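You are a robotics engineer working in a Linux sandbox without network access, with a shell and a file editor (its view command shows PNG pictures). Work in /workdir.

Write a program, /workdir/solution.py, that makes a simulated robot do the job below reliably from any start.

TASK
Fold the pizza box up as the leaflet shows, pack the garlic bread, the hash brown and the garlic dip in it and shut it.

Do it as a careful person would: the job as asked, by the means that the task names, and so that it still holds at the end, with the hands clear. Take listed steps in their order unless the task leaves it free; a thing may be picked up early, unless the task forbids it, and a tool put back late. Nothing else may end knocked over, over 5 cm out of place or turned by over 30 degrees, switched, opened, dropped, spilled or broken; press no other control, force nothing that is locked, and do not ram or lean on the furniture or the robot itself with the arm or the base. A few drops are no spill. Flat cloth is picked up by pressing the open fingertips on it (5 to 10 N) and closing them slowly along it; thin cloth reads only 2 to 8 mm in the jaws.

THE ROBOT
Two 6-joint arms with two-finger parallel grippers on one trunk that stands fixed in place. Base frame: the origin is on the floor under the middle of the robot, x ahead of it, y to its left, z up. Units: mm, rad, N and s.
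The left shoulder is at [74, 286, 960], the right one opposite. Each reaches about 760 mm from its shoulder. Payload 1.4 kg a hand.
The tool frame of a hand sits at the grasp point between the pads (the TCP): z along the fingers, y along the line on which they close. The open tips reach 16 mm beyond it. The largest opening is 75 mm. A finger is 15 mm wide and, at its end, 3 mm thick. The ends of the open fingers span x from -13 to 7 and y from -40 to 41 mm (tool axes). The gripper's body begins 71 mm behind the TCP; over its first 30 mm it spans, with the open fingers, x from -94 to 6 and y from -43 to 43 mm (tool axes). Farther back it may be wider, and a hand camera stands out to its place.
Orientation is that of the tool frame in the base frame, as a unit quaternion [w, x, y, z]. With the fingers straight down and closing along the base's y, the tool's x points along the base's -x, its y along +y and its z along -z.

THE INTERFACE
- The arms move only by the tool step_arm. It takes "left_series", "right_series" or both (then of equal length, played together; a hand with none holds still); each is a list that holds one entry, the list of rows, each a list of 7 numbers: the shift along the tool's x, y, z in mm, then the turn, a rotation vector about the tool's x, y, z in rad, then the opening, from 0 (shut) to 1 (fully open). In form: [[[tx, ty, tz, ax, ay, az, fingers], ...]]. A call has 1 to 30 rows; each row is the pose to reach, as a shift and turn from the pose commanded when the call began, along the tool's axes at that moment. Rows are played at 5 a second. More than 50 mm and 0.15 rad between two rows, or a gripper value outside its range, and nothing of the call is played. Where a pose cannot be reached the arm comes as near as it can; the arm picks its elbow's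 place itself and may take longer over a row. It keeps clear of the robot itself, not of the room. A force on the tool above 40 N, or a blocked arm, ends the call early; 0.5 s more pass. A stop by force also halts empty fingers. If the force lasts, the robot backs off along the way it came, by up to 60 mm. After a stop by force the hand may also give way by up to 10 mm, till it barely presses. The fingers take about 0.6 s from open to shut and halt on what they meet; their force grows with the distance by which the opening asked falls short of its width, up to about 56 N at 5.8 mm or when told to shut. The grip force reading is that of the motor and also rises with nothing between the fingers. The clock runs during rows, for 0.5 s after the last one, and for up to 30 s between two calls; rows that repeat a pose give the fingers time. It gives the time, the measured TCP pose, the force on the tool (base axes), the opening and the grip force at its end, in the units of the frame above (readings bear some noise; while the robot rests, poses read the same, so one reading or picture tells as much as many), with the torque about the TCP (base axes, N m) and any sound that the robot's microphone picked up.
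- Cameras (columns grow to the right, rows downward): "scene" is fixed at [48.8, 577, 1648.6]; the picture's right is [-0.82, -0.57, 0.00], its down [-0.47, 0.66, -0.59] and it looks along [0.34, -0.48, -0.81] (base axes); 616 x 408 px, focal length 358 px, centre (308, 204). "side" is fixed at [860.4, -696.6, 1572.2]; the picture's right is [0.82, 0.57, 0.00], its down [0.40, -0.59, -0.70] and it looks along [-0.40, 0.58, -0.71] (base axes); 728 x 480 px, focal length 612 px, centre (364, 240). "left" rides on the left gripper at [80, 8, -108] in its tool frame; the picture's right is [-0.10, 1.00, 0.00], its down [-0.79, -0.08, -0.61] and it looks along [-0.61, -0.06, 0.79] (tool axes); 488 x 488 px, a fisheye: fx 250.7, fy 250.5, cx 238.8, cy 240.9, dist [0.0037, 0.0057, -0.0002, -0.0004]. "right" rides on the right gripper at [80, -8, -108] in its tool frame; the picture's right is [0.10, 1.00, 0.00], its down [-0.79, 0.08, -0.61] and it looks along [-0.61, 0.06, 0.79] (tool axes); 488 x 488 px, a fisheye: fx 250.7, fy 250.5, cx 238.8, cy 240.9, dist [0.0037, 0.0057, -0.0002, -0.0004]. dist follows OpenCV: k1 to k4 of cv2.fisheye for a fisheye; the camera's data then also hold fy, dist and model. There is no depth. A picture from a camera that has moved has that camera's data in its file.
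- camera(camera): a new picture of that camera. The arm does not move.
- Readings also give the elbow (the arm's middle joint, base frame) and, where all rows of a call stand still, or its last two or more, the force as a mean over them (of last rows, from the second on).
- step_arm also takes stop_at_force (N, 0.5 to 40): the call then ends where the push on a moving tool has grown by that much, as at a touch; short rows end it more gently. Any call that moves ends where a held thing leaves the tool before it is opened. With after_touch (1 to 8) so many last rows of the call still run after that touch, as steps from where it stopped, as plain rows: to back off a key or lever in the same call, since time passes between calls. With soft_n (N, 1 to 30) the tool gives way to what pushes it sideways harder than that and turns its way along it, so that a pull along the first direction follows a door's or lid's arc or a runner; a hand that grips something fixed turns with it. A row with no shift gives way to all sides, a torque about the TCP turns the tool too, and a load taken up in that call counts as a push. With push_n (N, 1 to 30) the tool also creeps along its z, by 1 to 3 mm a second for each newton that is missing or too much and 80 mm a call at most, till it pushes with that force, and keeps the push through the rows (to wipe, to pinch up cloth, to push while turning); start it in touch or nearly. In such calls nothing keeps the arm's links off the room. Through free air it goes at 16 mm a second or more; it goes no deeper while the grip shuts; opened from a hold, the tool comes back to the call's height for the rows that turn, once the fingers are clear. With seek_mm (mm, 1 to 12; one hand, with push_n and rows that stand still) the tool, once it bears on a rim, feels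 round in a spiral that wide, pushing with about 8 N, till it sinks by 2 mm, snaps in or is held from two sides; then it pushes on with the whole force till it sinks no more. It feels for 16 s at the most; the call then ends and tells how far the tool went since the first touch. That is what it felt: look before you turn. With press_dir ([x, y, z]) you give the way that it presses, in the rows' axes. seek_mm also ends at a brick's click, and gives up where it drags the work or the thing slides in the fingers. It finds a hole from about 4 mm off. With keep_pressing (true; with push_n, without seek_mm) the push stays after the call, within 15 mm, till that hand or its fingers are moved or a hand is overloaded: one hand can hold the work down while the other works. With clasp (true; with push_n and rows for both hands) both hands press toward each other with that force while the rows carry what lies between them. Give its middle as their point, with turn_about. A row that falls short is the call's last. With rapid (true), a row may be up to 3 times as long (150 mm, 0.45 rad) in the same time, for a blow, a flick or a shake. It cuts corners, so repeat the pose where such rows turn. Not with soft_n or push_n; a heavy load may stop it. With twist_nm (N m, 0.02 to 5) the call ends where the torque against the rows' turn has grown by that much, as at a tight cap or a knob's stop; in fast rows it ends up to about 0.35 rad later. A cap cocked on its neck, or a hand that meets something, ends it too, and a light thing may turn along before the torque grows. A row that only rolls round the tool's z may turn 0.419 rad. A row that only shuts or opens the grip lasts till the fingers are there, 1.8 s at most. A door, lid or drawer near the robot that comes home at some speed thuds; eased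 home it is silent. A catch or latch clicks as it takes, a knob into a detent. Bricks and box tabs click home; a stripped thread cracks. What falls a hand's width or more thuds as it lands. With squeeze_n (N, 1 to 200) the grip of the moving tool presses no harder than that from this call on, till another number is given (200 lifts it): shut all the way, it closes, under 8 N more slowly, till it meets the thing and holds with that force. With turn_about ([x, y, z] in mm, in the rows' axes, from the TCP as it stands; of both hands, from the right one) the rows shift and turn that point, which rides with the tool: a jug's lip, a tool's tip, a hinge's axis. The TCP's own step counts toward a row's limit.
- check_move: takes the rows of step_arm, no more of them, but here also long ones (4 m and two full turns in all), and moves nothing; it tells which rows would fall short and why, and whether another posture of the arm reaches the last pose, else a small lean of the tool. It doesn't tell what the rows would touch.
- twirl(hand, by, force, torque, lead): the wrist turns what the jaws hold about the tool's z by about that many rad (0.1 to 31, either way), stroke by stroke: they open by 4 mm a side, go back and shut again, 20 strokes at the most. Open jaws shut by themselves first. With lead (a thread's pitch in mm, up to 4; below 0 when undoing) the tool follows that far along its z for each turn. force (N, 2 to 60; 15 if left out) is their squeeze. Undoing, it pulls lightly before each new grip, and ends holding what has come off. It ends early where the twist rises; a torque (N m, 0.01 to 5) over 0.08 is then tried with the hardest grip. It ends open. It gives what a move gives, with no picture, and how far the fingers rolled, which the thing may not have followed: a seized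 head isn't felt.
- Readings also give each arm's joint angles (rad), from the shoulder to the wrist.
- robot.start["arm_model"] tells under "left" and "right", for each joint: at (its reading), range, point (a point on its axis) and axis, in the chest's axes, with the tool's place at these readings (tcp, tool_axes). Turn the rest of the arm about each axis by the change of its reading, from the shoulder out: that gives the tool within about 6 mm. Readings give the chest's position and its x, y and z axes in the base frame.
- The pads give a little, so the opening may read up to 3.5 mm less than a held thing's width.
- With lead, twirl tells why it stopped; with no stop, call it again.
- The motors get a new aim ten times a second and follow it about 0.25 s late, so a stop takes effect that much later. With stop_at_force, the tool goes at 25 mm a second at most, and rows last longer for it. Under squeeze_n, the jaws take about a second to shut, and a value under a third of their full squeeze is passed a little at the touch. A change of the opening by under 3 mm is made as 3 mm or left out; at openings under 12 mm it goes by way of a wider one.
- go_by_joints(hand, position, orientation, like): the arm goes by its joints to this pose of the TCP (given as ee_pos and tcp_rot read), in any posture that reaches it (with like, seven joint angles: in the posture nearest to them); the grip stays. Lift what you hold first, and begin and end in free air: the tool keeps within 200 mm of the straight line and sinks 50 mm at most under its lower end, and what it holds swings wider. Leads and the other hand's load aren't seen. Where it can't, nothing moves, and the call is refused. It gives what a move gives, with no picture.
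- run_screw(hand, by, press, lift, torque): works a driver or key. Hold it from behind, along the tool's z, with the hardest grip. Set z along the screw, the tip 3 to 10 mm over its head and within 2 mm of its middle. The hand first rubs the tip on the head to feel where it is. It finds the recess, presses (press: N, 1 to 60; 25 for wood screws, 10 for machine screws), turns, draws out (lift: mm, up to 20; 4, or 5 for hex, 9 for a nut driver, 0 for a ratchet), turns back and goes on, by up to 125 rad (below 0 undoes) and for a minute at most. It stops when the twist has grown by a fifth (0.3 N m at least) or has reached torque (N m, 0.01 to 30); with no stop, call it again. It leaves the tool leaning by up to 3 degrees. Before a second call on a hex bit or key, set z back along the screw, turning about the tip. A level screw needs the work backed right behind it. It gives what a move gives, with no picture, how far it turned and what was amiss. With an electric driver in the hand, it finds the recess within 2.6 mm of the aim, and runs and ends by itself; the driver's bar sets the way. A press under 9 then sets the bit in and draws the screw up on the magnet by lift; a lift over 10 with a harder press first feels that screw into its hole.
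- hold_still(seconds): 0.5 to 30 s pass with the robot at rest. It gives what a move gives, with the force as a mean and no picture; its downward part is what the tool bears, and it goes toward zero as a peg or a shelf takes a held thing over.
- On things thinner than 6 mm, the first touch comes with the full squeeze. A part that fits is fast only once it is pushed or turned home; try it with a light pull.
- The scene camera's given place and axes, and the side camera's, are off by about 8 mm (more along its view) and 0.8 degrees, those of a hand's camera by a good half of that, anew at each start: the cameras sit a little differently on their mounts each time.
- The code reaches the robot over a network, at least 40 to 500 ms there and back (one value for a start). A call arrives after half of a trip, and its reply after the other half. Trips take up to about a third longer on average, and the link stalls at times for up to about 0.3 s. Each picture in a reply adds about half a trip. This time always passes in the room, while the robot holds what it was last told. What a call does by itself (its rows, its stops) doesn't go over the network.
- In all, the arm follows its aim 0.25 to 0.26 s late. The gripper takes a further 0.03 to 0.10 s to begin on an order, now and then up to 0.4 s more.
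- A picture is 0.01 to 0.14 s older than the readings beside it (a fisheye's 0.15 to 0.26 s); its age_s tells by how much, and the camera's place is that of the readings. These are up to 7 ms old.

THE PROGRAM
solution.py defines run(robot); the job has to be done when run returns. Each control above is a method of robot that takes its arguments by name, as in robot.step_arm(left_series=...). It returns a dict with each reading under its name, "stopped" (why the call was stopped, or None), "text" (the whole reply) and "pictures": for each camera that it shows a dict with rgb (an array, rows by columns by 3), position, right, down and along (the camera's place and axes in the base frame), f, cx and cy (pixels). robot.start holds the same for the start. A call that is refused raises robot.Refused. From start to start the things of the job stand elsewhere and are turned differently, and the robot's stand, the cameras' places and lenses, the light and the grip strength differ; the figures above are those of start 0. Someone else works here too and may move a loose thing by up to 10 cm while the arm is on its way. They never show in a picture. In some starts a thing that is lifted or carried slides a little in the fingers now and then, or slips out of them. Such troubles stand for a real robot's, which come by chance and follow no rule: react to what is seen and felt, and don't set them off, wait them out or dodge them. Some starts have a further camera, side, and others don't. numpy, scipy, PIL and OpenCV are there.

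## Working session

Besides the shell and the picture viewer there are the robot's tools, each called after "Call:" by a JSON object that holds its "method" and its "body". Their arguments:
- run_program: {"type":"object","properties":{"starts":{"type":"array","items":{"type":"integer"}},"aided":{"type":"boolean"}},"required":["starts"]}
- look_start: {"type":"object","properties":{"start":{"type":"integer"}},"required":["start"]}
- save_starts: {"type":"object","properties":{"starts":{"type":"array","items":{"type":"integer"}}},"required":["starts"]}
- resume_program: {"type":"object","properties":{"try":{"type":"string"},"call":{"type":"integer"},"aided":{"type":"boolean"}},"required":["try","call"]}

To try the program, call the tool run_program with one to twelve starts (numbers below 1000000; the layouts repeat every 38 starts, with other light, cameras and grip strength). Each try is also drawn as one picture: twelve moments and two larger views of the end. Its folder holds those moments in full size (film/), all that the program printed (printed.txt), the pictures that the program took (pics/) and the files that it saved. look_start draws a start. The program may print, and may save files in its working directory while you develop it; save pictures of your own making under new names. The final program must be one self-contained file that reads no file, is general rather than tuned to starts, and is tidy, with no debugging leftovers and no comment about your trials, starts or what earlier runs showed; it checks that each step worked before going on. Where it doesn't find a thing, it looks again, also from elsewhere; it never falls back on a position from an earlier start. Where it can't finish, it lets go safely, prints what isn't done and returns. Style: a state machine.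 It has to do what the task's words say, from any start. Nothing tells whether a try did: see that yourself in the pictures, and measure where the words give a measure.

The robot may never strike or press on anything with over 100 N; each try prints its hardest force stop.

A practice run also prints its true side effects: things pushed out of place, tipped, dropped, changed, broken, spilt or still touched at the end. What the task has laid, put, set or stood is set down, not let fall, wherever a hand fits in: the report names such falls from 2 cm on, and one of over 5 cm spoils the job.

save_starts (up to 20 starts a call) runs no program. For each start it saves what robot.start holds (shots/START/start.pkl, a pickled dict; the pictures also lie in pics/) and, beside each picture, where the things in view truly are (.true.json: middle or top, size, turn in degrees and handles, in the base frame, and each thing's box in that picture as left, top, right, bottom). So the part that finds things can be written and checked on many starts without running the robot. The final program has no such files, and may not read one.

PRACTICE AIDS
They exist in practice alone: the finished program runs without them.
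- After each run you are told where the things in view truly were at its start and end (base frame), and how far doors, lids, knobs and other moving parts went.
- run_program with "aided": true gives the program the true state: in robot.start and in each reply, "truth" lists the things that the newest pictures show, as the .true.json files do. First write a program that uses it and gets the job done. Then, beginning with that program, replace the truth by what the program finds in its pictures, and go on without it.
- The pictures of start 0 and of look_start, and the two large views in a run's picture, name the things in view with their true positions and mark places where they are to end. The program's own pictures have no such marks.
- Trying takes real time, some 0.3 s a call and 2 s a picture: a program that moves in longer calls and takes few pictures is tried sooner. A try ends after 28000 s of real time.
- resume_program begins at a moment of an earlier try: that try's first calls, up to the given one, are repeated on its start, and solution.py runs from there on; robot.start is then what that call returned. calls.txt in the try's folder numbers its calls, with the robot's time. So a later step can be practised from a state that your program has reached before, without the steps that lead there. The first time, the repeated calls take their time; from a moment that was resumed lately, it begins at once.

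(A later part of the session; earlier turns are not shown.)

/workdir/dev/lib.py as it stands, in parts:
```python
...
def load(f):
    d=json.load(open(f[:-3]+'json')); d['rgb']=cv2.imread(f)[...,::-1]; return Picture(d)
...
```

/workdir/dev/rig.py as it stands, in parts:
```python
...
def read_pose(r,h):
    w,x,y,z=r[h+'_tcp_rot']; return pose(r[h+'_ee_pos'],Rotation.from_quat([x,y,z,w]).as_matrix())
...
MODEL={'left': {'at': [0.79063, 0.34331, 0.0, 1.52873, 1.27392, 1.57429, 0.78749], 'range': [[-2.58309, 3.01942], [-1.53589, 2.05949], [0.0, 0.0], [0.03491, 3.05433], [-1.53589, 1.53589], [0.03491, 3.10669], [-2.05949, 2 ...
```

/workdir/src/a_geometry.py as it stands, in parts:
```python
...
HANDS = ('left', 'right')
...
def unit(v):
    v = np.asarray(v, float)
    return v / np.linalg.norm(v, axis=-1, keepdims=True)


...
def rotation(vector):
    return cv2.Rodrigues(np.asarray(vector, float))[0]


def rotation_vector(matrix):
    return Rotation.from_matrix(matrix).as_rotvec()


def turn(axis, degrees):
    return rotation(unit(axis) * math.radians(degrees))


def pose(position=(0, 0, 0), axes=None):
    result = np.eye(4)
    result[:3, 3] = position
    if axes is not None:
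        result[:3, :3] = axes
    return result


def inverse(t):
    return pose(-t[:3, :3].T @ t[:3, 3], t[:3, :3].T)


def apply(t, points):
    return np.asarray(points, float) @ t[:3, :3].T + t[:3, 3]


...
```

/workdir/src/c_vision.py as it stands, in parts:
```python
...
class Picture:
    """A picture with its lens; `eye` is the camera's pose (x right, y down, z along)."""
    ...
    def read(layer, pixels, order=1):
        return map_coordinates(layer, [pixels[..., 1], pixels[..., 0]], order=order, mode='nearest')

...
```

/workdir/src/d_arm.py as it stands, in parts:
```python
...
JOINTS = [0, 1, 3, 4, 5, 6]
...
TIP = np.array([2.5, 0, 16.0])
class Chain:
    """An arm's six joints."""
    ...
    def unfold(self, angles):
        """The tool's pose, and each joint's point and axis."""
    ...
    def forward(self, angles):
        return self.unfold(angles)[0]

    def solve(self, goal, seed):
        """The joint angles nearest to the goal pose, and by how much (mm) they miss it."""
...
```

View /workdir/view/a.png

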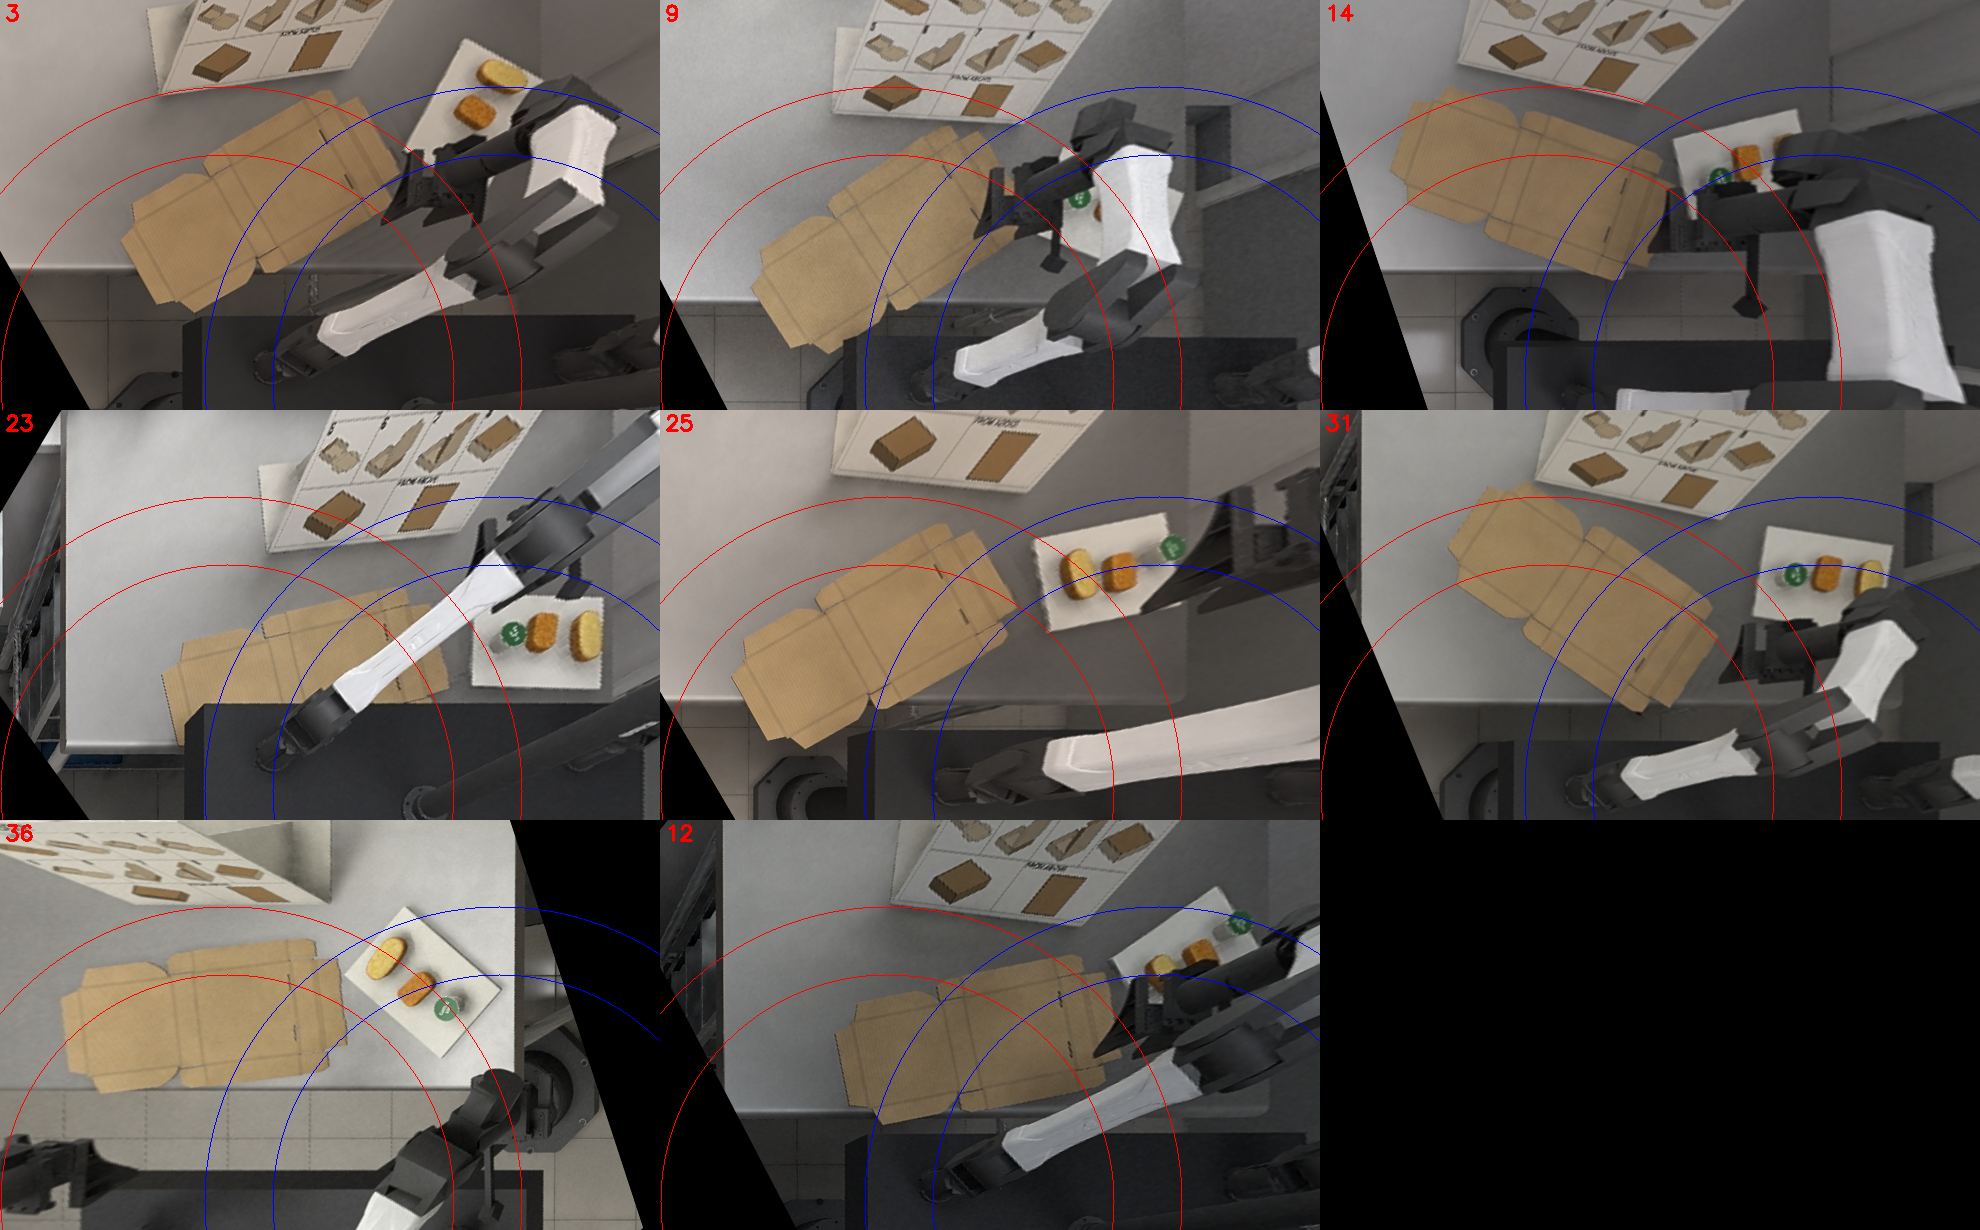

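```bash
cd /workdir; python3 - <<'E'
exec(open('dev/lib.py').read())
np.set_printoptions(precision=3)
A=[];Q=[];C=[]
for k in range(38):
    st=pickle.load(open(f'shots/{k}/start.pkl','rb'))
    row=[]
    for h in HANDS:
        pic=Picture(st['pictures'][h]); M=inverse(read_pose(st,h))@pic.eye; row+=list(M[:3,3])
        K=Chain(st['arm_model'][h],np.array(st['chest position'])); row+=list(K.forward(np.array(st[h+'_joint angles'])[JOINTS])[:3,3]-st[h+'_ee_pos'])
    A.append(row); C.append(np.r_[st['chest position'],np.ravel(st['chest axes'])])
    if k<3: print(st['left_ee_pos'],st['left_tcp_rot'],st['left_joint angles'],st['pictures']['left']['position'],st['pictures']['left']['right'],st['arm_model']['left']['at'])
print(np.mean(A,0),np.std(A,0)); print(np.mean(C,0),np.std(C,0))
print(st['text'][:1500])
E
```

```text
[269.4, 44.9, 953.0] [0.0, 0.002, 1.0, 0.003] [0.791, 0.344, 0.0, 1.529, 1.274, 1.574, 0.787] [ 189.3   51.5 1059.6] [0.1   0.995 0.005] [0.79063, 0.34331, 0.0, 1.52873, 1.27392, 1.57429, 0.78749]
[271.5, 32.7, 952.7] [0.002, 0.002, 1.0, 0.0] [0.81, 0.377, 0.0, 1.482, 1.279, 1.573, 0.806] [ 190.7   41.2 1059. ] [ 0.101  0.995 -0.   ] [0.80931, 0.37734, 0.0, 1.48213, 1.2788, 1.57341, 0.80599]
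[272.8, 26.3, 952.8] [0.003, 0.002, 1.0, -0.002] [0.819, 0.396, 0.0, 1.456, 1.283, 1.573, 0.815] [ 191.6   33.7 1058.6] [ 0.101  0.995 -0.003] [0.81804, 0.39602, 0.0, 1.45543, 1.28369, 1.57289, 0.81524]
[  79.837    7.639 -106.399   -0.017    0.025   -0.11    79.957   -7.731 -107.558   -0.028   -0.005   -0.016] [0.815 0.791 0.413 0.246 0.236 0.24  0.686 0.697 0.172 0.227 0.261 0.251]
[ -0.      0.018 959.966   1.      0.      0.     -0.      1.      0.      0.      0.      1.   ] [0.1   0.105 0.093 0.    0.    0.    0.    0.    0.    0.    0.    0.   ]
t: 0.0
left_ee_pos: [271.9, 32.0, 952.8]
left_tcp_rot: [0.003, 0.001, 1.0, 0.0]
left_force: [0.6, 0.0, -0.1]
left_moment: [0.0, -0.03, -0.02]
left_gripper_width: 74.9
left_gripper_force: 0.1
left_joint angles: [0.81, 0.38, 0.0, 1.478, 1.279, 1.574, 0.808]
left_elbow: [141.0, 215.1, 1205.0]
right_ee_pos: [365.1, -323.4, 952.5]
right_tcp_rot: [0.002, -0.002, 1.0, 0.002]
right_force: [0.0, -0.3, 0.4]
right_moment: [-0.03, -0.02, 0.0]
right_gripper_width: 74.9
right_gripper_force: 0.1
right_joint angles: [-0.068, 0.297, 0.0, 1.59, 1.25, 1.567, -0.072]
right_elbow: [157.0, -307.0, 1211.8]
chest position: [-0.1, -0.0, 959.8]
chest axes: [[1.0, 0.0, 0.0], [0.0, 1.0, 0.0], [0.0, 0.0, 1.0]]
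```

```bash
cd /workdir; python3 - <<'E'
exec(open('dev/lib.py').read())
np.set_printoptions(precision=2)
for run in ['010_start1','010_start2']:
    L=pickle.load(open(f'runs/{run}/log.pkl','rb'))
    for h in HANDS:
        D=[d for d in L if d['cam']==h]
        M=[inverse(read_pose(d['reply'],h))@Picture(d['pic']).eye for d in D]
        print(np.mean([m[:3,3] for m in M],0),np.std([m[:3,3] for m in M],0),np.degrees(np.std([rotation_vector(M[0][:3,:3].T@m[:3,:3]) for m in M],0)))
        K=Chain(MODEL[h],np.array([0,0,960.]))
        E=[]
        for d in D:
            q=np.array(d['reply'][h+'_joint angles'])[JOINTS]; qc,e=K.solve(d['cmd'][h],q); E.append(np.degrees(q-qc))
        print('   joint track err deg',np.mean(E,0),np.std(E,0),'pos',np.std([read_pose(d['reply'],h)[:3,3]-d['cmd'][h][:3,3] for d in D],0),np.mean([read_pose(d['reply'],h)[:3,3]-d['cmd'][h][:3,3] for d in D],0),'F',np.std([d['reply'][h+'_force'] for d in D],0))
print(L[0]['pic']['position'].tolist(),L[0]['pic']['right'].tolist())
E
```

```text
[  80.61    7.92 -107.07] [0.48 0.8  0.43] [0.04 0.05 0.05]
   joint track err deg [-0.01 -0.04  0.12 -0.09 -0.06  0.03] [0.12 0.14 0.17 0.18 0.17 0.27] pos [0.55 0.59 0.59] [-0.36  0.08 -0.12] F [0.62 0.62 0.6 ]
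[  79.39   -7.64 -107.37] [0.42 0.42 0.21] [0.06 0.05 0.04]
   joint track err deg [ 0.    0.1  -0.23  0.27 -0.    0.18] [0.09 0.17 0.22 0.23 0.24 0.19] pos [0.61 0.58 0.67] [-0.02  0.11  0.13] F [0.92 0.83 0.6 ]
[  80.45    7.36 -106.57] [0.95 0.95 0.41] [0.05 0.06 0.04]
   joint track err deg [ 0.   -0.11  0.01  0.11  0.06  0.04] [0.14 0.21 0.22 0.21 0.2  0.22] pos [0.92 0.79 0.75] [-0.39  0.15  0.43] F [0.61 0.63 0.53]
[  80.08   -7.37 -107.33] [0.87 0.42 0.3 ] [0.06 0.04 0.05]
   joint track err deg [ 0.03  0.11 -0.11  0.09  0.02  0.15] [0.1  0.22 0.3  0.31 0.22 0.25] pos [0.7  0.61 0.94] [-0.06  0.28 -0.46] F [0.91 0.89 0.56]
[352.4, 148.0, 966.9] [-0.1335, 0.9374, 0.3214]
```

```bash
cd /workdir; cat dev/fitarm.py; cat > dev/fitarm3.py <<'E'
exec(open('dev/lib.py').read())
data=pickle.load(open('dev/armdata.pkl','rb'))
def torques(K,q):
    T,pts,axs=K.unfold(q)
    masses=[(1,1.3,(pts[1]+pts[2])/2),(2,1.0,(pts[2]+pts[3])/2),(3,0.45,(pts[3]+pts[4])/2),(4,0.4,pts[5]),(5,0.7,apply(T,[-42,0,-95]))]
    return np.array([sum(np.cross(c-pts[j],-Z*m*9.81/1000)@axs[j] for k,m,c in masses if k>=j) for j in range(6)])
for key,D0 in data.items():
    K=Chain(MODEL[key[1]],np.array([0,0,960.]))
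    for i,d in enumerate(D0): d['dir']=np.sign(d['q']-D0[i-1]['q'])
    D=[d for d in D0 if d['n']>70 and d['share']>0.6]
    tau=np.array([torques(K,d['q']) for d in D]); Mm=D[0]['M'].copy(); Mm[:3,3]=np.mean([d['M'][:3,3] for d in D],0); qm=np.mean([d['q'] for d in D],0)
    def res(x,mode,raw=False):
        out=[]
        for d,t in zip(D,tau):
            dq=np.radians(x[6:12]+(x[12:18]*t if 'c' in mode else 0)+(x[18:24]*d['dir'] if 'b' in mode else 0)+(x[18:24]*(d['q']-qm) if 's' in mode else 0)+(x[18:24]*np.tanh(t/.1) if 'g' in mode else 0))
            T=K.forward(d['q']+dq)@inverse(K.forward(d['q']))@d['T']
            eye=T@(Mm if 'M' in mode else d['M'])@pose(x[:3],rotation(np.radians(x[3:6])))
            Bi=inverse(d['B']@pose(x[24:27],turn(Z,x[27]))); a=Bi@eye; b=inverse(d['B'])@d['eye']
            e=np.r_[b[:3,3]-a[:3,3],np.degrees(rotation_vector(b[:3,:3]@a[:3,:3].T))]
            if raw:
                tip=apply(inverse(d['M']),TIP); out.append(np.r_[apply(b,tip)-apply(a,tip),e[3:]])
            else: out.append(np.linalg.solve(np.linalg.cholesky(d['cov']+np.diag([.3,.3,.3,.1,.1,.1])**2),e))
        if raw: return np.array(out)
        return np.r_[np.ravel(out),x[:3]/5,x[3:6]/.3,x[6:12]/3,x[12:18]/3,x[18:24]/2,x[24:27]/10,x[27]/3]
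    print(key,len(D))
    np.set_printoptions(precision=2)
    for mode in ('','M','Mc','Mcb','Mcs','Mcg'):
        r=least_squares(res,np.zeros(28),args=(mode,),loss='soft_l1',max_nfev=15); x=r.x
        print(mode,'cost %.0f'%r.cost,'rms',res(x,mode,True).std(0),'box',x[24:],'off',x[6:12],*(['\n      c',x[12:18],x[18:24]] if 'c' in mode else []))
E
python3 dev/fitarm3.py
```

```text
exec(open('dev/lib.py').read())
data={}
for run,B in (('010_start1',pose([341.3,84.1,740],turn(Z,-17.6))),('010_start2',pose([373,127,740],turn(Z,-4.9)))):
    log=pickle.load(open(f'runs/{run}/log.pkl','rb'))
    for e in log:
        h=e['cam']; p=Picture(e['pic']); T=read_pose(e['reply'],h); M=inverse(T)@p.eye
        p.hide([apply(inverse(M),x) for x in hand_hulls(e['reply'][h+'_gripper_width'])[:6]])
        e0=inverse(B)@p.eye; p.card_warmth=card_warmth(p,e0,{})
        best=None
        for dz in (-7,0,7):
            e1=swing_search(p,pose([0,0,dz])@e0,{},7); F=Fit(p,e0,{},[15,15,15,6,6,6],e0[:3,3],start=e1)
            if best is None or F.count>best.count: best=F
        F=best
        data.setdefault((run,h),[]).append(dict(q=np.array(e['reply'][h+'_joint angles'])[JOINTS],T=T,M=M,eye=B@F.eye,B=B,cov=F.covariance,n=F.count,share=F.share,change=F.change,cmd=e['cmd'][h],w=e['reply'][h+'_gripper_width']))
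    for h in HANDS: print(run,h,[(d['n'],round(d['share'],1)) for d in data[run,h]])
pickle.dump(data,open('dev/armdata.pkl','wb'))
('010_start1', 'left') 21
 cost 148 rms [0.72 0.72 1.84 0.45 0.21 0.2 ] box [-6.82 -0.56  0.42  0.6 ] off [-0.8   0.02  0.28  1.59 -0.49  1.11]
M cost 148 rms [0.71 0.68 1.83 0.45 0.22 0.22] box [-5.82 -0.73  1.24  0.6 ] off [-0.77  0.09  0.26  1.56 -0.46  1.13]
Mc cost 137 rms [0.7  0.59 1.8  0.41 0.17 0.2 ] box [-6.26 -0.63  3.82  0.56] off [-0.81 -1.36 -0.22  2.28 -0.48  1.03] 
      c [ 0.    0.12  0.04  0.58  0.61 -0.32] [-0.  0.  0.  0.  0. -0.]
Mcb cost 132 rms [0.59 0.56 1.81 0.43 0.17 0.2 ] box [-6.31 -0.63  3.94  0.57] off [-0.81 -1.31 -0.07  2.39 -0.51  1.02] 
      c [0.   0.11 0.   0.58 0.42 0.15] [ 0.01  0.08  0.04 -0.03 -0.08  0.04]
Mcs cost 134 rms [0.76 0.58 1.79 0.38 0.19 0.21] box [-6.84 -0.54  4.77  0.56] off [-0.83 -3.26  0.4   2.38 -0.53  0.99] 
      c [-0.    0.37 -0.09  0.91  1.82 -0.11] [ 0.14 -1.39  0.16  0.28  0.68  0.02]
Mcg cost 134 rms [0.66 0.65 1.8  0.39 0.16 0.2 ] box [-6.26 -0.62  3.59  0.57] off [-0.8  -0.84 -0.09  2.19 -0.46  1.03] 
      c [ 0.    0.11  0.03  0.34  0.52 -0.13] [ 0.   -0.36 -0.04  0.17  0.02 -0.62]
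('010_start1', 'right') 19
 cost 77 rms [0.83 1.7  0.81 0.18 0.2  0.19] box [ 0.21 -0.04  1.48 -0.32] off [ 0.48  0.11 -0.13  0.73  2.41  2.51]
M cost 80 rms [0.9  1.65 0.78 0.21 0.21 0.21] box [ 0.03 -0.6   1.88 -0.33] off [ 0.5   0.12 -0.19  0.79  2.4   2.52]
Mc cost 89 rms [0.85 1.76 0.94 0.17 0.17 0.18] box [-0.13 -0.49  1.32 -0.3 ] off [ 0.57 -0.24 -0.5   0.56  2.52  2.08] 
      c [ 0.    0.02  0.1   0.18  0.45 -0.2 ] [-0. -0.  0. -0. -0.  0.]
Mcb cost 86 rms [0.8  1.48 1.   0.18 0.22 0.17] box [ 0.23  0.48  0.16 -0.12] off [ 0.62 -0.23 -0.    0.44  2.58  1.57] 
      c [-0.    0.02 -0.01  0.35  0.62 -0.05] [-0.14 -0.05 -0.08  0.04 -0.13  0.03]
Mcs cost 77 rms [0.82 1.79 0.78 0.19 0.18 0.19] box [-0.44 -1.46  2.84 -0.27] off [ 0.51 -0.17 -0.45  0.66  2.38  2.35] 
      c [-0.   -0.01  0.12  0.33 -0.11 -0.29] [-0.09  0.41  0.02  0.02 -0.24 -0.01]
Mcg cost 72 rms [0.78 1.72 0.75 0.19 0.2  0.21] box [-0.17 -1.5   4.66 -0.26] off [ 0.51 -0.84  0.11  0.95  2.43  2.43] 
      c [-0.    0.08 -0.06  0.32  0.51 -0.02] [-0.   -0.37  0.05  0.23 -0.06 -0.07]
('010_start2', 'left') 20
 cost 99 rms [0.5  0.5  1.01 0.37 0.29 0.16] box [-14.47   0.57  -0.21   0.79] off [-0.87 -0.18  0.98  2.61 -0.03  1.37]
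M cost 103 rms [0.5  0.51 0.99 0.36 0.3  0.19] box [-13.8    0.92   1.33   0.68] off [-0.75 -0.19  0.97  2.61 -0.03  1.32]
Mc cost 90 rms [0.54 0.57 0.94 0.33 0.21 0.2 ] box [-13.59   0.98   5.51   0.63] off [-0.76 -1.35  0.68  3.38 -0.06  1.26] 
      c [-0.    0.08 -0.02  0.44 -0.44  0.22] [-0. -0.  0.  0. -0.  0.]
Mcb cost 110 rms [0.45 1.15 0.99 0.38 0.18 0.19] box [-8.99  3.56 -0.25  1.12] off [-1.3  -0.19 -0.03  3.03 -0.09  0.94] 
      c [ 0.    0.03  0.01  0.77  0.04 -0.03] [-0.04 -0.    0.05  0.05  0.08 -0.02]
Mcs cost 107 rms [0.47 1.04 0.88 0.36 0.18 0.2 ] box [-9.21  3.63 -0.2   1.17] off [-1.31 -0.77 -0.62  3.11 -0.11  1.05] 
      c [-0.    0.12  0.13  0.47 -0.34 -0.16] [-0.14 -0.32  0.48  0.19 -0.13 -0.03]
Mcg cost 90 rms [0.52 0.54 0.99 0.33 0.19 0.2 ] box [-11.82   4.55   2.99   1.24] off [-1.39 -0.51  0.18  3.01 -0.07  1.15] 
      c [ 0.    0.06  0.08  0.05 -0.17  0.04] [-0.   -0.38  0.16  0.2  -0.04  0.31]
('010_start2', 'right') 22
 cost 104 rms [0.82 1.29 1.06 0.18 0.17 0.18] box [-3.4  -2.44  2.53 -0.2 ] off [-1.14  0.22  0.25  1.23 -1.34 -3.13]
M cost 110 rms [0.87 1.27 1.07 0.19 0.18 0.19] box [-3.36 -2.86  3.15 -0.08] off [-1.04  0.2   0.27  1.27 -1.3  -3.28]
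Mc cost 112 rms [0.96 1.27 1.03 0.13 0.18 0.18] box [-1.41 -2.01  0.22 -0.26] off [-1.16  1.24 -0.99  0.95 -1.36 -1.93] 
      c [-0.   -0.04  0.16  0.22  0.26 -0.11] [ 0.  0.  0.  0.  0. -0.]
Mcb cost 367 rms [3.47 3.01 2.07 0.54 0.76 0.22] box [-0.73 -0.72 -0.18 -1.07] off [-1.23  1.74 -0.02  2.46 -1.55 -1.26] 
      c [-0.    0.13 -0.71  1.07 -0.71  0.01] [ 0.02 -0.09  0.1   0.08 -0.04 -0.05]
Mcs cost 221 rms [2.44 1.93 1.49 0.34 0.46 0.19] box [-0.56 -0.55 -0.39 -0.63] off [-1.14  0.42  0.13  1.63 -1.31 -1.43] 
      c [ 0.    0.2  -0.5   0.69 -0.09  0.02] [ 0.66 -0.83  0.6   0.61  0.39 -0.08]
Mcg cost 113 rms [1.02 1.18 1.04 0.13 0.2  0.21] box [-0.75 -0.93  0.02 -0.29] off [-1.1   0.85 -0.17  0.88 -1.22 -1.72] 
      c [-0.   -0.04 -0.04  0.02  1.14 -0.04] [-0.    0.8  -0.17  0.16 -0.32 -0.42]
```

```bash
cd /workdir; cat > dev/fitarm4.py <<'E'
exec(open('dev/lib.py').read())
import copy
data=pickle.load(open('dev/armdata.pkl','rb'))
def torques(K,q):
    T,pts,axs=K.unfold(q)
    masses=[(1,1.3,(pts[1]+pts[2])/2),(2,1.0,(pts[2]+pts[3])/2),(3,0.45,(pts[3]+pts[4])/2),(4,0.4,pts[5]),(5,0.7,apply(T,[-42,0,-95]))]
    return np.array([sum(np.cross(c-pts[j],-Z*m*9.81/1000)@axs[j] for k,m,c in masses if k>=j) for j in range(6)])
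np.set_printoptions(precision=2)
for key,D0 in data.items():
    K=Chain(MODEL[key[1]],np.array([0,0,960.]))
    for i,d in enumerate(D0): d['dir']=np.sign(d['q']-D0[i-1]['q'])
    D=[d for d in D0 if d['n']>70 and d['share']>0.6]
    A=[];b=[];Ls=[]
    for d in D:
        T,pts,axs=K.unfold(d['q']); eye=d['T']@d['M']; e=d['eye'][:3,3]; Rb=d['B'][:3,:3].T; tau=torques(K,d['q'])
        rot=lambda a,p: np.r_[Rb@np.cross(a,e-p)*np.pi/180,Rb@a]
        tr=lambda a: np.r_[Rb@a,0,0,0]
        J=[rot(a,p) for a,p in zip(axs,pts)]
        cols={'off':(J,3),'mt':([tr(a) for a in eye[:3,:3].T],5),'mr':([rot(a,e) for a in eye[:3,:3].T],.3),
          'bt':([tr(a) for a in np.eye(3)],10),'tilt':([rot(a,pts[0]) for a in (X,Y)],2),
          'len':([tr(unit(pts[2]-pts[1])),tr(unit(pts[3]-pts[2])),tr(unit(pts[4]-pts[3]-axs[4]*(axs[4]@(pts[4]-pts[3])))),tr(axs[1])],10),
          'c':([j*t for j,t in zip(J,tau)][1:],2),'b':([j*t for j,t in zip(J,d['dir'])],.5),'g':([j*np.tanh(t/.1) for j,t in zip(J,tau)][1:],1),
          's':([j*t for j,t in zip(J,d['q'])],2),'sin':([j*np.sin(t) for j,t in zip(J,d['q'])]+[j*np.cos(t) for j,t in zip(J,d['q'])],1)}
        A.append(cols); b.append(np.r_[Rb@(e-eye[:3,3]),Rb@np.degrees(rotation_vector(d['eye'][:3,:3]@eye[:3,:3].T))]); Ls.append(np.linalg.inv(np.linalg.cholesky(d['cov']+np.diag([.3,.3,.3,.1,.1,.1])**2)))
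    print(key)
    for extra in ('','bt','tilt','len','c','s','bt tilt','bt len','bt tilt c','bt tilt s','bt tilt b','bt tilt g','bt tilt len c b g s'):
        names=['off','mt','mr']+extra.split()
        Js=[np.array(sum([a[n][0] for n in names],[])).T for a in A]; sc=np.concatenate([[A[0][n][1]]*len(A[0][n][0]) for n in names])
        M=np.vstack([L@J for L,J in zip(Ls,Js)]); y=np.concatenate([L@v for L,v in zip(Ls,b)]); w=np.ones(len(y))
        for _ in range(8):
            x=np.linalg.solve(M.T@(M*w[:,None])+np.diag(sc**-2.),M.T@(w*y)); r=y-M@x; w=1/np.sqrt(1+r**2)
        E=np.array([v-J@x for v,J in zip(b,Js)]); i=12; s=''
        for n in names[3:]:
            k=len(A[0][n][0]); s+=f' {n}{x[i:i+k]}' if len(names)<7 and (n==names[-1] or n=='bt') else ''; i+=k
        print('  %-12s %4.0f'%(extra,(np.sqrt(1+r**2)-1).sum()+.5*((x/sc)**2).sum()),1.48*np.median(np.abs(E),0),s)
E
python3 dev/fitarm4.py
```

```text
('010_start1', 'left')
                286 [1.34 2.71 1.78 0.49 0.45 0.31] 
  bt            149 [0.82 0.45 1.46 0.45 0.32 0.21]  bt[ 9.    1.1  -0.26]
  tilt          175 [1.27 2.8  1.43 0.34 0.23 0.21]  tilt[ 0.24 -1.87]
  len           260 [1.66 2.61 1.17 0.45 0.4  0.18]  len[-0.98  2.7  -6.49  1.58]
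  c             257 [1.04 2.83 1.68 0.38 0.35 0.22]  c[ 0.09  0.    1.3  -0.18 -0.2 ]
  s             213 [1.42 0.95 1.6  0.43 0.29 0.37]  s[-0.93 -0.75 -0.45 -0.83 -0.06 -0.04]
  bt tilt        45 [0.36 0.63 0.35 0.14 0.23 0.14]  bt[ 8.2   1.02 -4.33] tilt[ 0.42 -1.37]
  bt len        145 [0.55 0.52 1.54 0.44 0.28 0.19]  bt[ 9.5   0.86 -4.13] len[ 0.6  -2.51 -0.41  0.62]
  bt tilt c      27 [0.49 0.5  0.41 0.07 0.11 0.12]  bt[ 7.85  1.23 -3.6 ] c[ 0.05  0.01  0.53  0.83 -0.11]
  bt tilt s      32 [0.55 0.47 0.42 0.06 0.13 0.07]  bt[ 7.93  1.22 -4.05] s[ 0.01  0.18 -0.05 -0.5  -0.39 -0.09]
  bt tilt b      43 [0.23 0.54 0.32 0.12 0.21 0.15]  bt[ 8.29  1.13 -4.15] b[-0.    0.03  0.01 -0.01 -0.06 -0.03]
  bt tilt g      28 [0.52 0.62 0.44 0.06 0.09 0.12]  bt[ 7.88  1.14 -3.25] g[ 0.1  -0.03  0.24  0.14 -0.05]
  bt tilt len c b g s   20 [0.47 0.55 0.3  0.05 0.09 0.07] 
('010_start1', 'right')
                 83 [0.9  0.89 1.   0.17 0.22 0.2 ] 
  bt             78 [0.7  0.66 0.71 0.19 0.26 0.24]  bt[ 1.88 -1.53 -1.49]
  tilt           69 [1.09 0.83 0.64 0.1  0.16 0.18]  tilt[-0.56 -0.38]
  len            79 [0.89 0.78 0.95 0.15 0.24 0.22]  len[-1.62  0.23 -2.6  -0.6 ]
  c              77 [0.99 0.87 1.25 0.14 0.15 0.22]  c[ 0.01  0.08  0.37  0.46 -0.16]
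  s              80 [0.96 0.83 1.33 0.15 0.17 0.18]  s[ 0.   -0.18 -0.28 -0.38 -0.17 -0.02]
  bt tilt        63 [1.25 0.73 0.53 0.12 0.22 0.21]  bt[ 2.21 -2.1  -1.7 ] tilt[-0.29 -0.65]
  bt len         75 [0.84 0.68 0.83 0.13 0.25 0.26]  bt[ 2.05 -1.18 -5.6 ] len[ 0.18 -1.14 -2.51  0.58]
  bt tilt c      55 [1.05 0.55 0.38 0.09 0.18 0.16]  bt[ 2.04 -1.24 -3.34] c[ 0.06 -0.01  0.48  0.52  0.14]
  bt tilt s      56 [1.14 0.61 0.45 0.09 0.14 0.22]  bt[ 2.61 -0.79 -4.53] s[-0.05  0.09 -0.37 -0.58 -0.17 -0.03]
  bt tilt b      50 [0.66 0.48 0.54 0.08 0.22 0.16]  bt[ 1.68 -2.25 -0.69] b[-0.11 -0.06 -0.06 -0.05 -0.04 -0.03]
  bt tilt g      57 [1.07 0.7  0.43 0.11 0.19 0.19]  bt[ 1.81 -2.35 -0.89] g[ 0.02 -0.02  0.24  0.01  0.33]
  bt tilt len c b g s   41 [0.63 0.36 0.57 0.07 0.16 0.14] 
('010_start2', 'left')
                387 [2.13 5.47 1.67 0.39 0.32 0.16] 
  bt            101 [0.98 0.3  1.11 0.34 0.27 0.12]  bt[16.79  1.84  0.76]
  tilt          319 [2.68 4.94 1.95 0.54 0.58 0.21]  tilt[ 0.02 -2.01]
  len           306 [2.16 3.87 1.87 0.36 0.28 0.2 ]  len[ -1.64   5.75 -18.61   0.25]
  c             338 [2.16 4.97 1.96 0.49 0.4  0.2 ]  c[ 0.03 -0.12  1.54 -0.94 -0.21]
  s             281 [1.74 2.82 2.08 0.52 0.36 0.65]  s[-1.46 -1.11 -0.72 -1.5   0.46  0.15]
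  bt tilt        49 [0.95 0.61 0.64 0.21 0.32 0.1 ]  bt[16.05  1.89 -1.51] tilt[ 0.31 -0.88]
  bt len         99 [1.02 0.27 1.27 0.34 0.27 0.12]  bt[16.77  2.22 -0.22] len[-0.99 -0.23 -1.98 -0.99]
  bt tilt c      32 [0.82 0.31 0.56 0.1  0.15 0.12]  bt[14.96  2.02 -1.53] c[ 0.03 -0.05  0.54  0.92  0.04]
  bt tilt s      31 [0.77 0.27 0.5  0.06 0.21 0.1 ]  bt[15.58  1.78 -2.47] s[ 0.13  0.21 -0.16 -0.69 -0.52 -0.05]
  bt tilt b      44 [0.77 0.51 0.62 0.18 0.29 0.14]  bt[15.77  2.07 -1.89] b[-0.    0.02  0.02 -0.09 -0.06 -0.02]
  bt tilt g      34 [0.73 0.41 0.51 0.09 0.24 0.12]  bt[15.05  1.85 -1.09] g[0.08 0.02 0.22 0.21 0.2 ]
  bt tilt len c b g s   23 [0.67 0.4  0.43 0.07 0.14 0.08] 
('010_start2', 'right')
                131 [1.08 0.57 1.21 0.22 0.18 0.17] 
  bt            107 [0.75 0.51 0.69 0.16 0.21 0.14]  bt[ 4.98  0.93 -3.18]
  tilt          106 [0.94 0.74 0.78 0.19 0.23 0.16]  tilt[-1.17 -0.17]
  len           108 [1.02 0.69 0.94 0.15 0.22 0.16]  len[ 0.77  2.32 -0.55 -4.07]
  c             112 [0.97 0.52 0.78 0.15 0.15 0.16]  c[-0.02  0.02  0.54  0.61 -0.41]
  s             112 [0.85 0.56 1.01 0.19 0.16 0.17]  s[-0.68 -0.38 -0.16 -0.4  -0.4   0.05]
  bt tilt        78 [0.67 0.6  0.54 0.11 0.14 0.1 ]  bt[ 5.5  -0.31 -2.53] tilt[-0.62 -0.61]
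  bt len        105 [0.9  0.63 0.79 0.14 0.18 0.15]  bt[ 3.3   3.07 -4.45] len[-0.08 -0.59 -0.75 -3.03]
  bt tilt c      67 [0.64 0.57 0.65 0.06 0.17 0.14]  bt[ 5.65 -0.06 -3.44] c[ 0.04  0.    0.52  0.71 -0.19]
  bt tilt s      69 [0.46 0.51 0.6  0.1  0.16 0.11]  bt[ 6.03  0.58 -5.2 ] s[-0.14 -0.09 -0.43 -0.63 -0.33 -0.01]
  bt tilt b      72 [0.87 0.54 0.56 0.09 0.11 0.12]  bt[ 5.34 -0.24 -3.02] b[-0.06  0.    0.01 -0.04 -0.07 -0.02]
  bt tilt g      71 [0.62 0.54 0.58 0.08 0.17 0.12]  bt[ 5.28 -0.65 -1.94] g[ 0.05  0.01  0.19  0.05 -0.15]
  bt tilt len c b g s   52 [0.94 0.4  0.63 0.05 0.14 0.08] 
```

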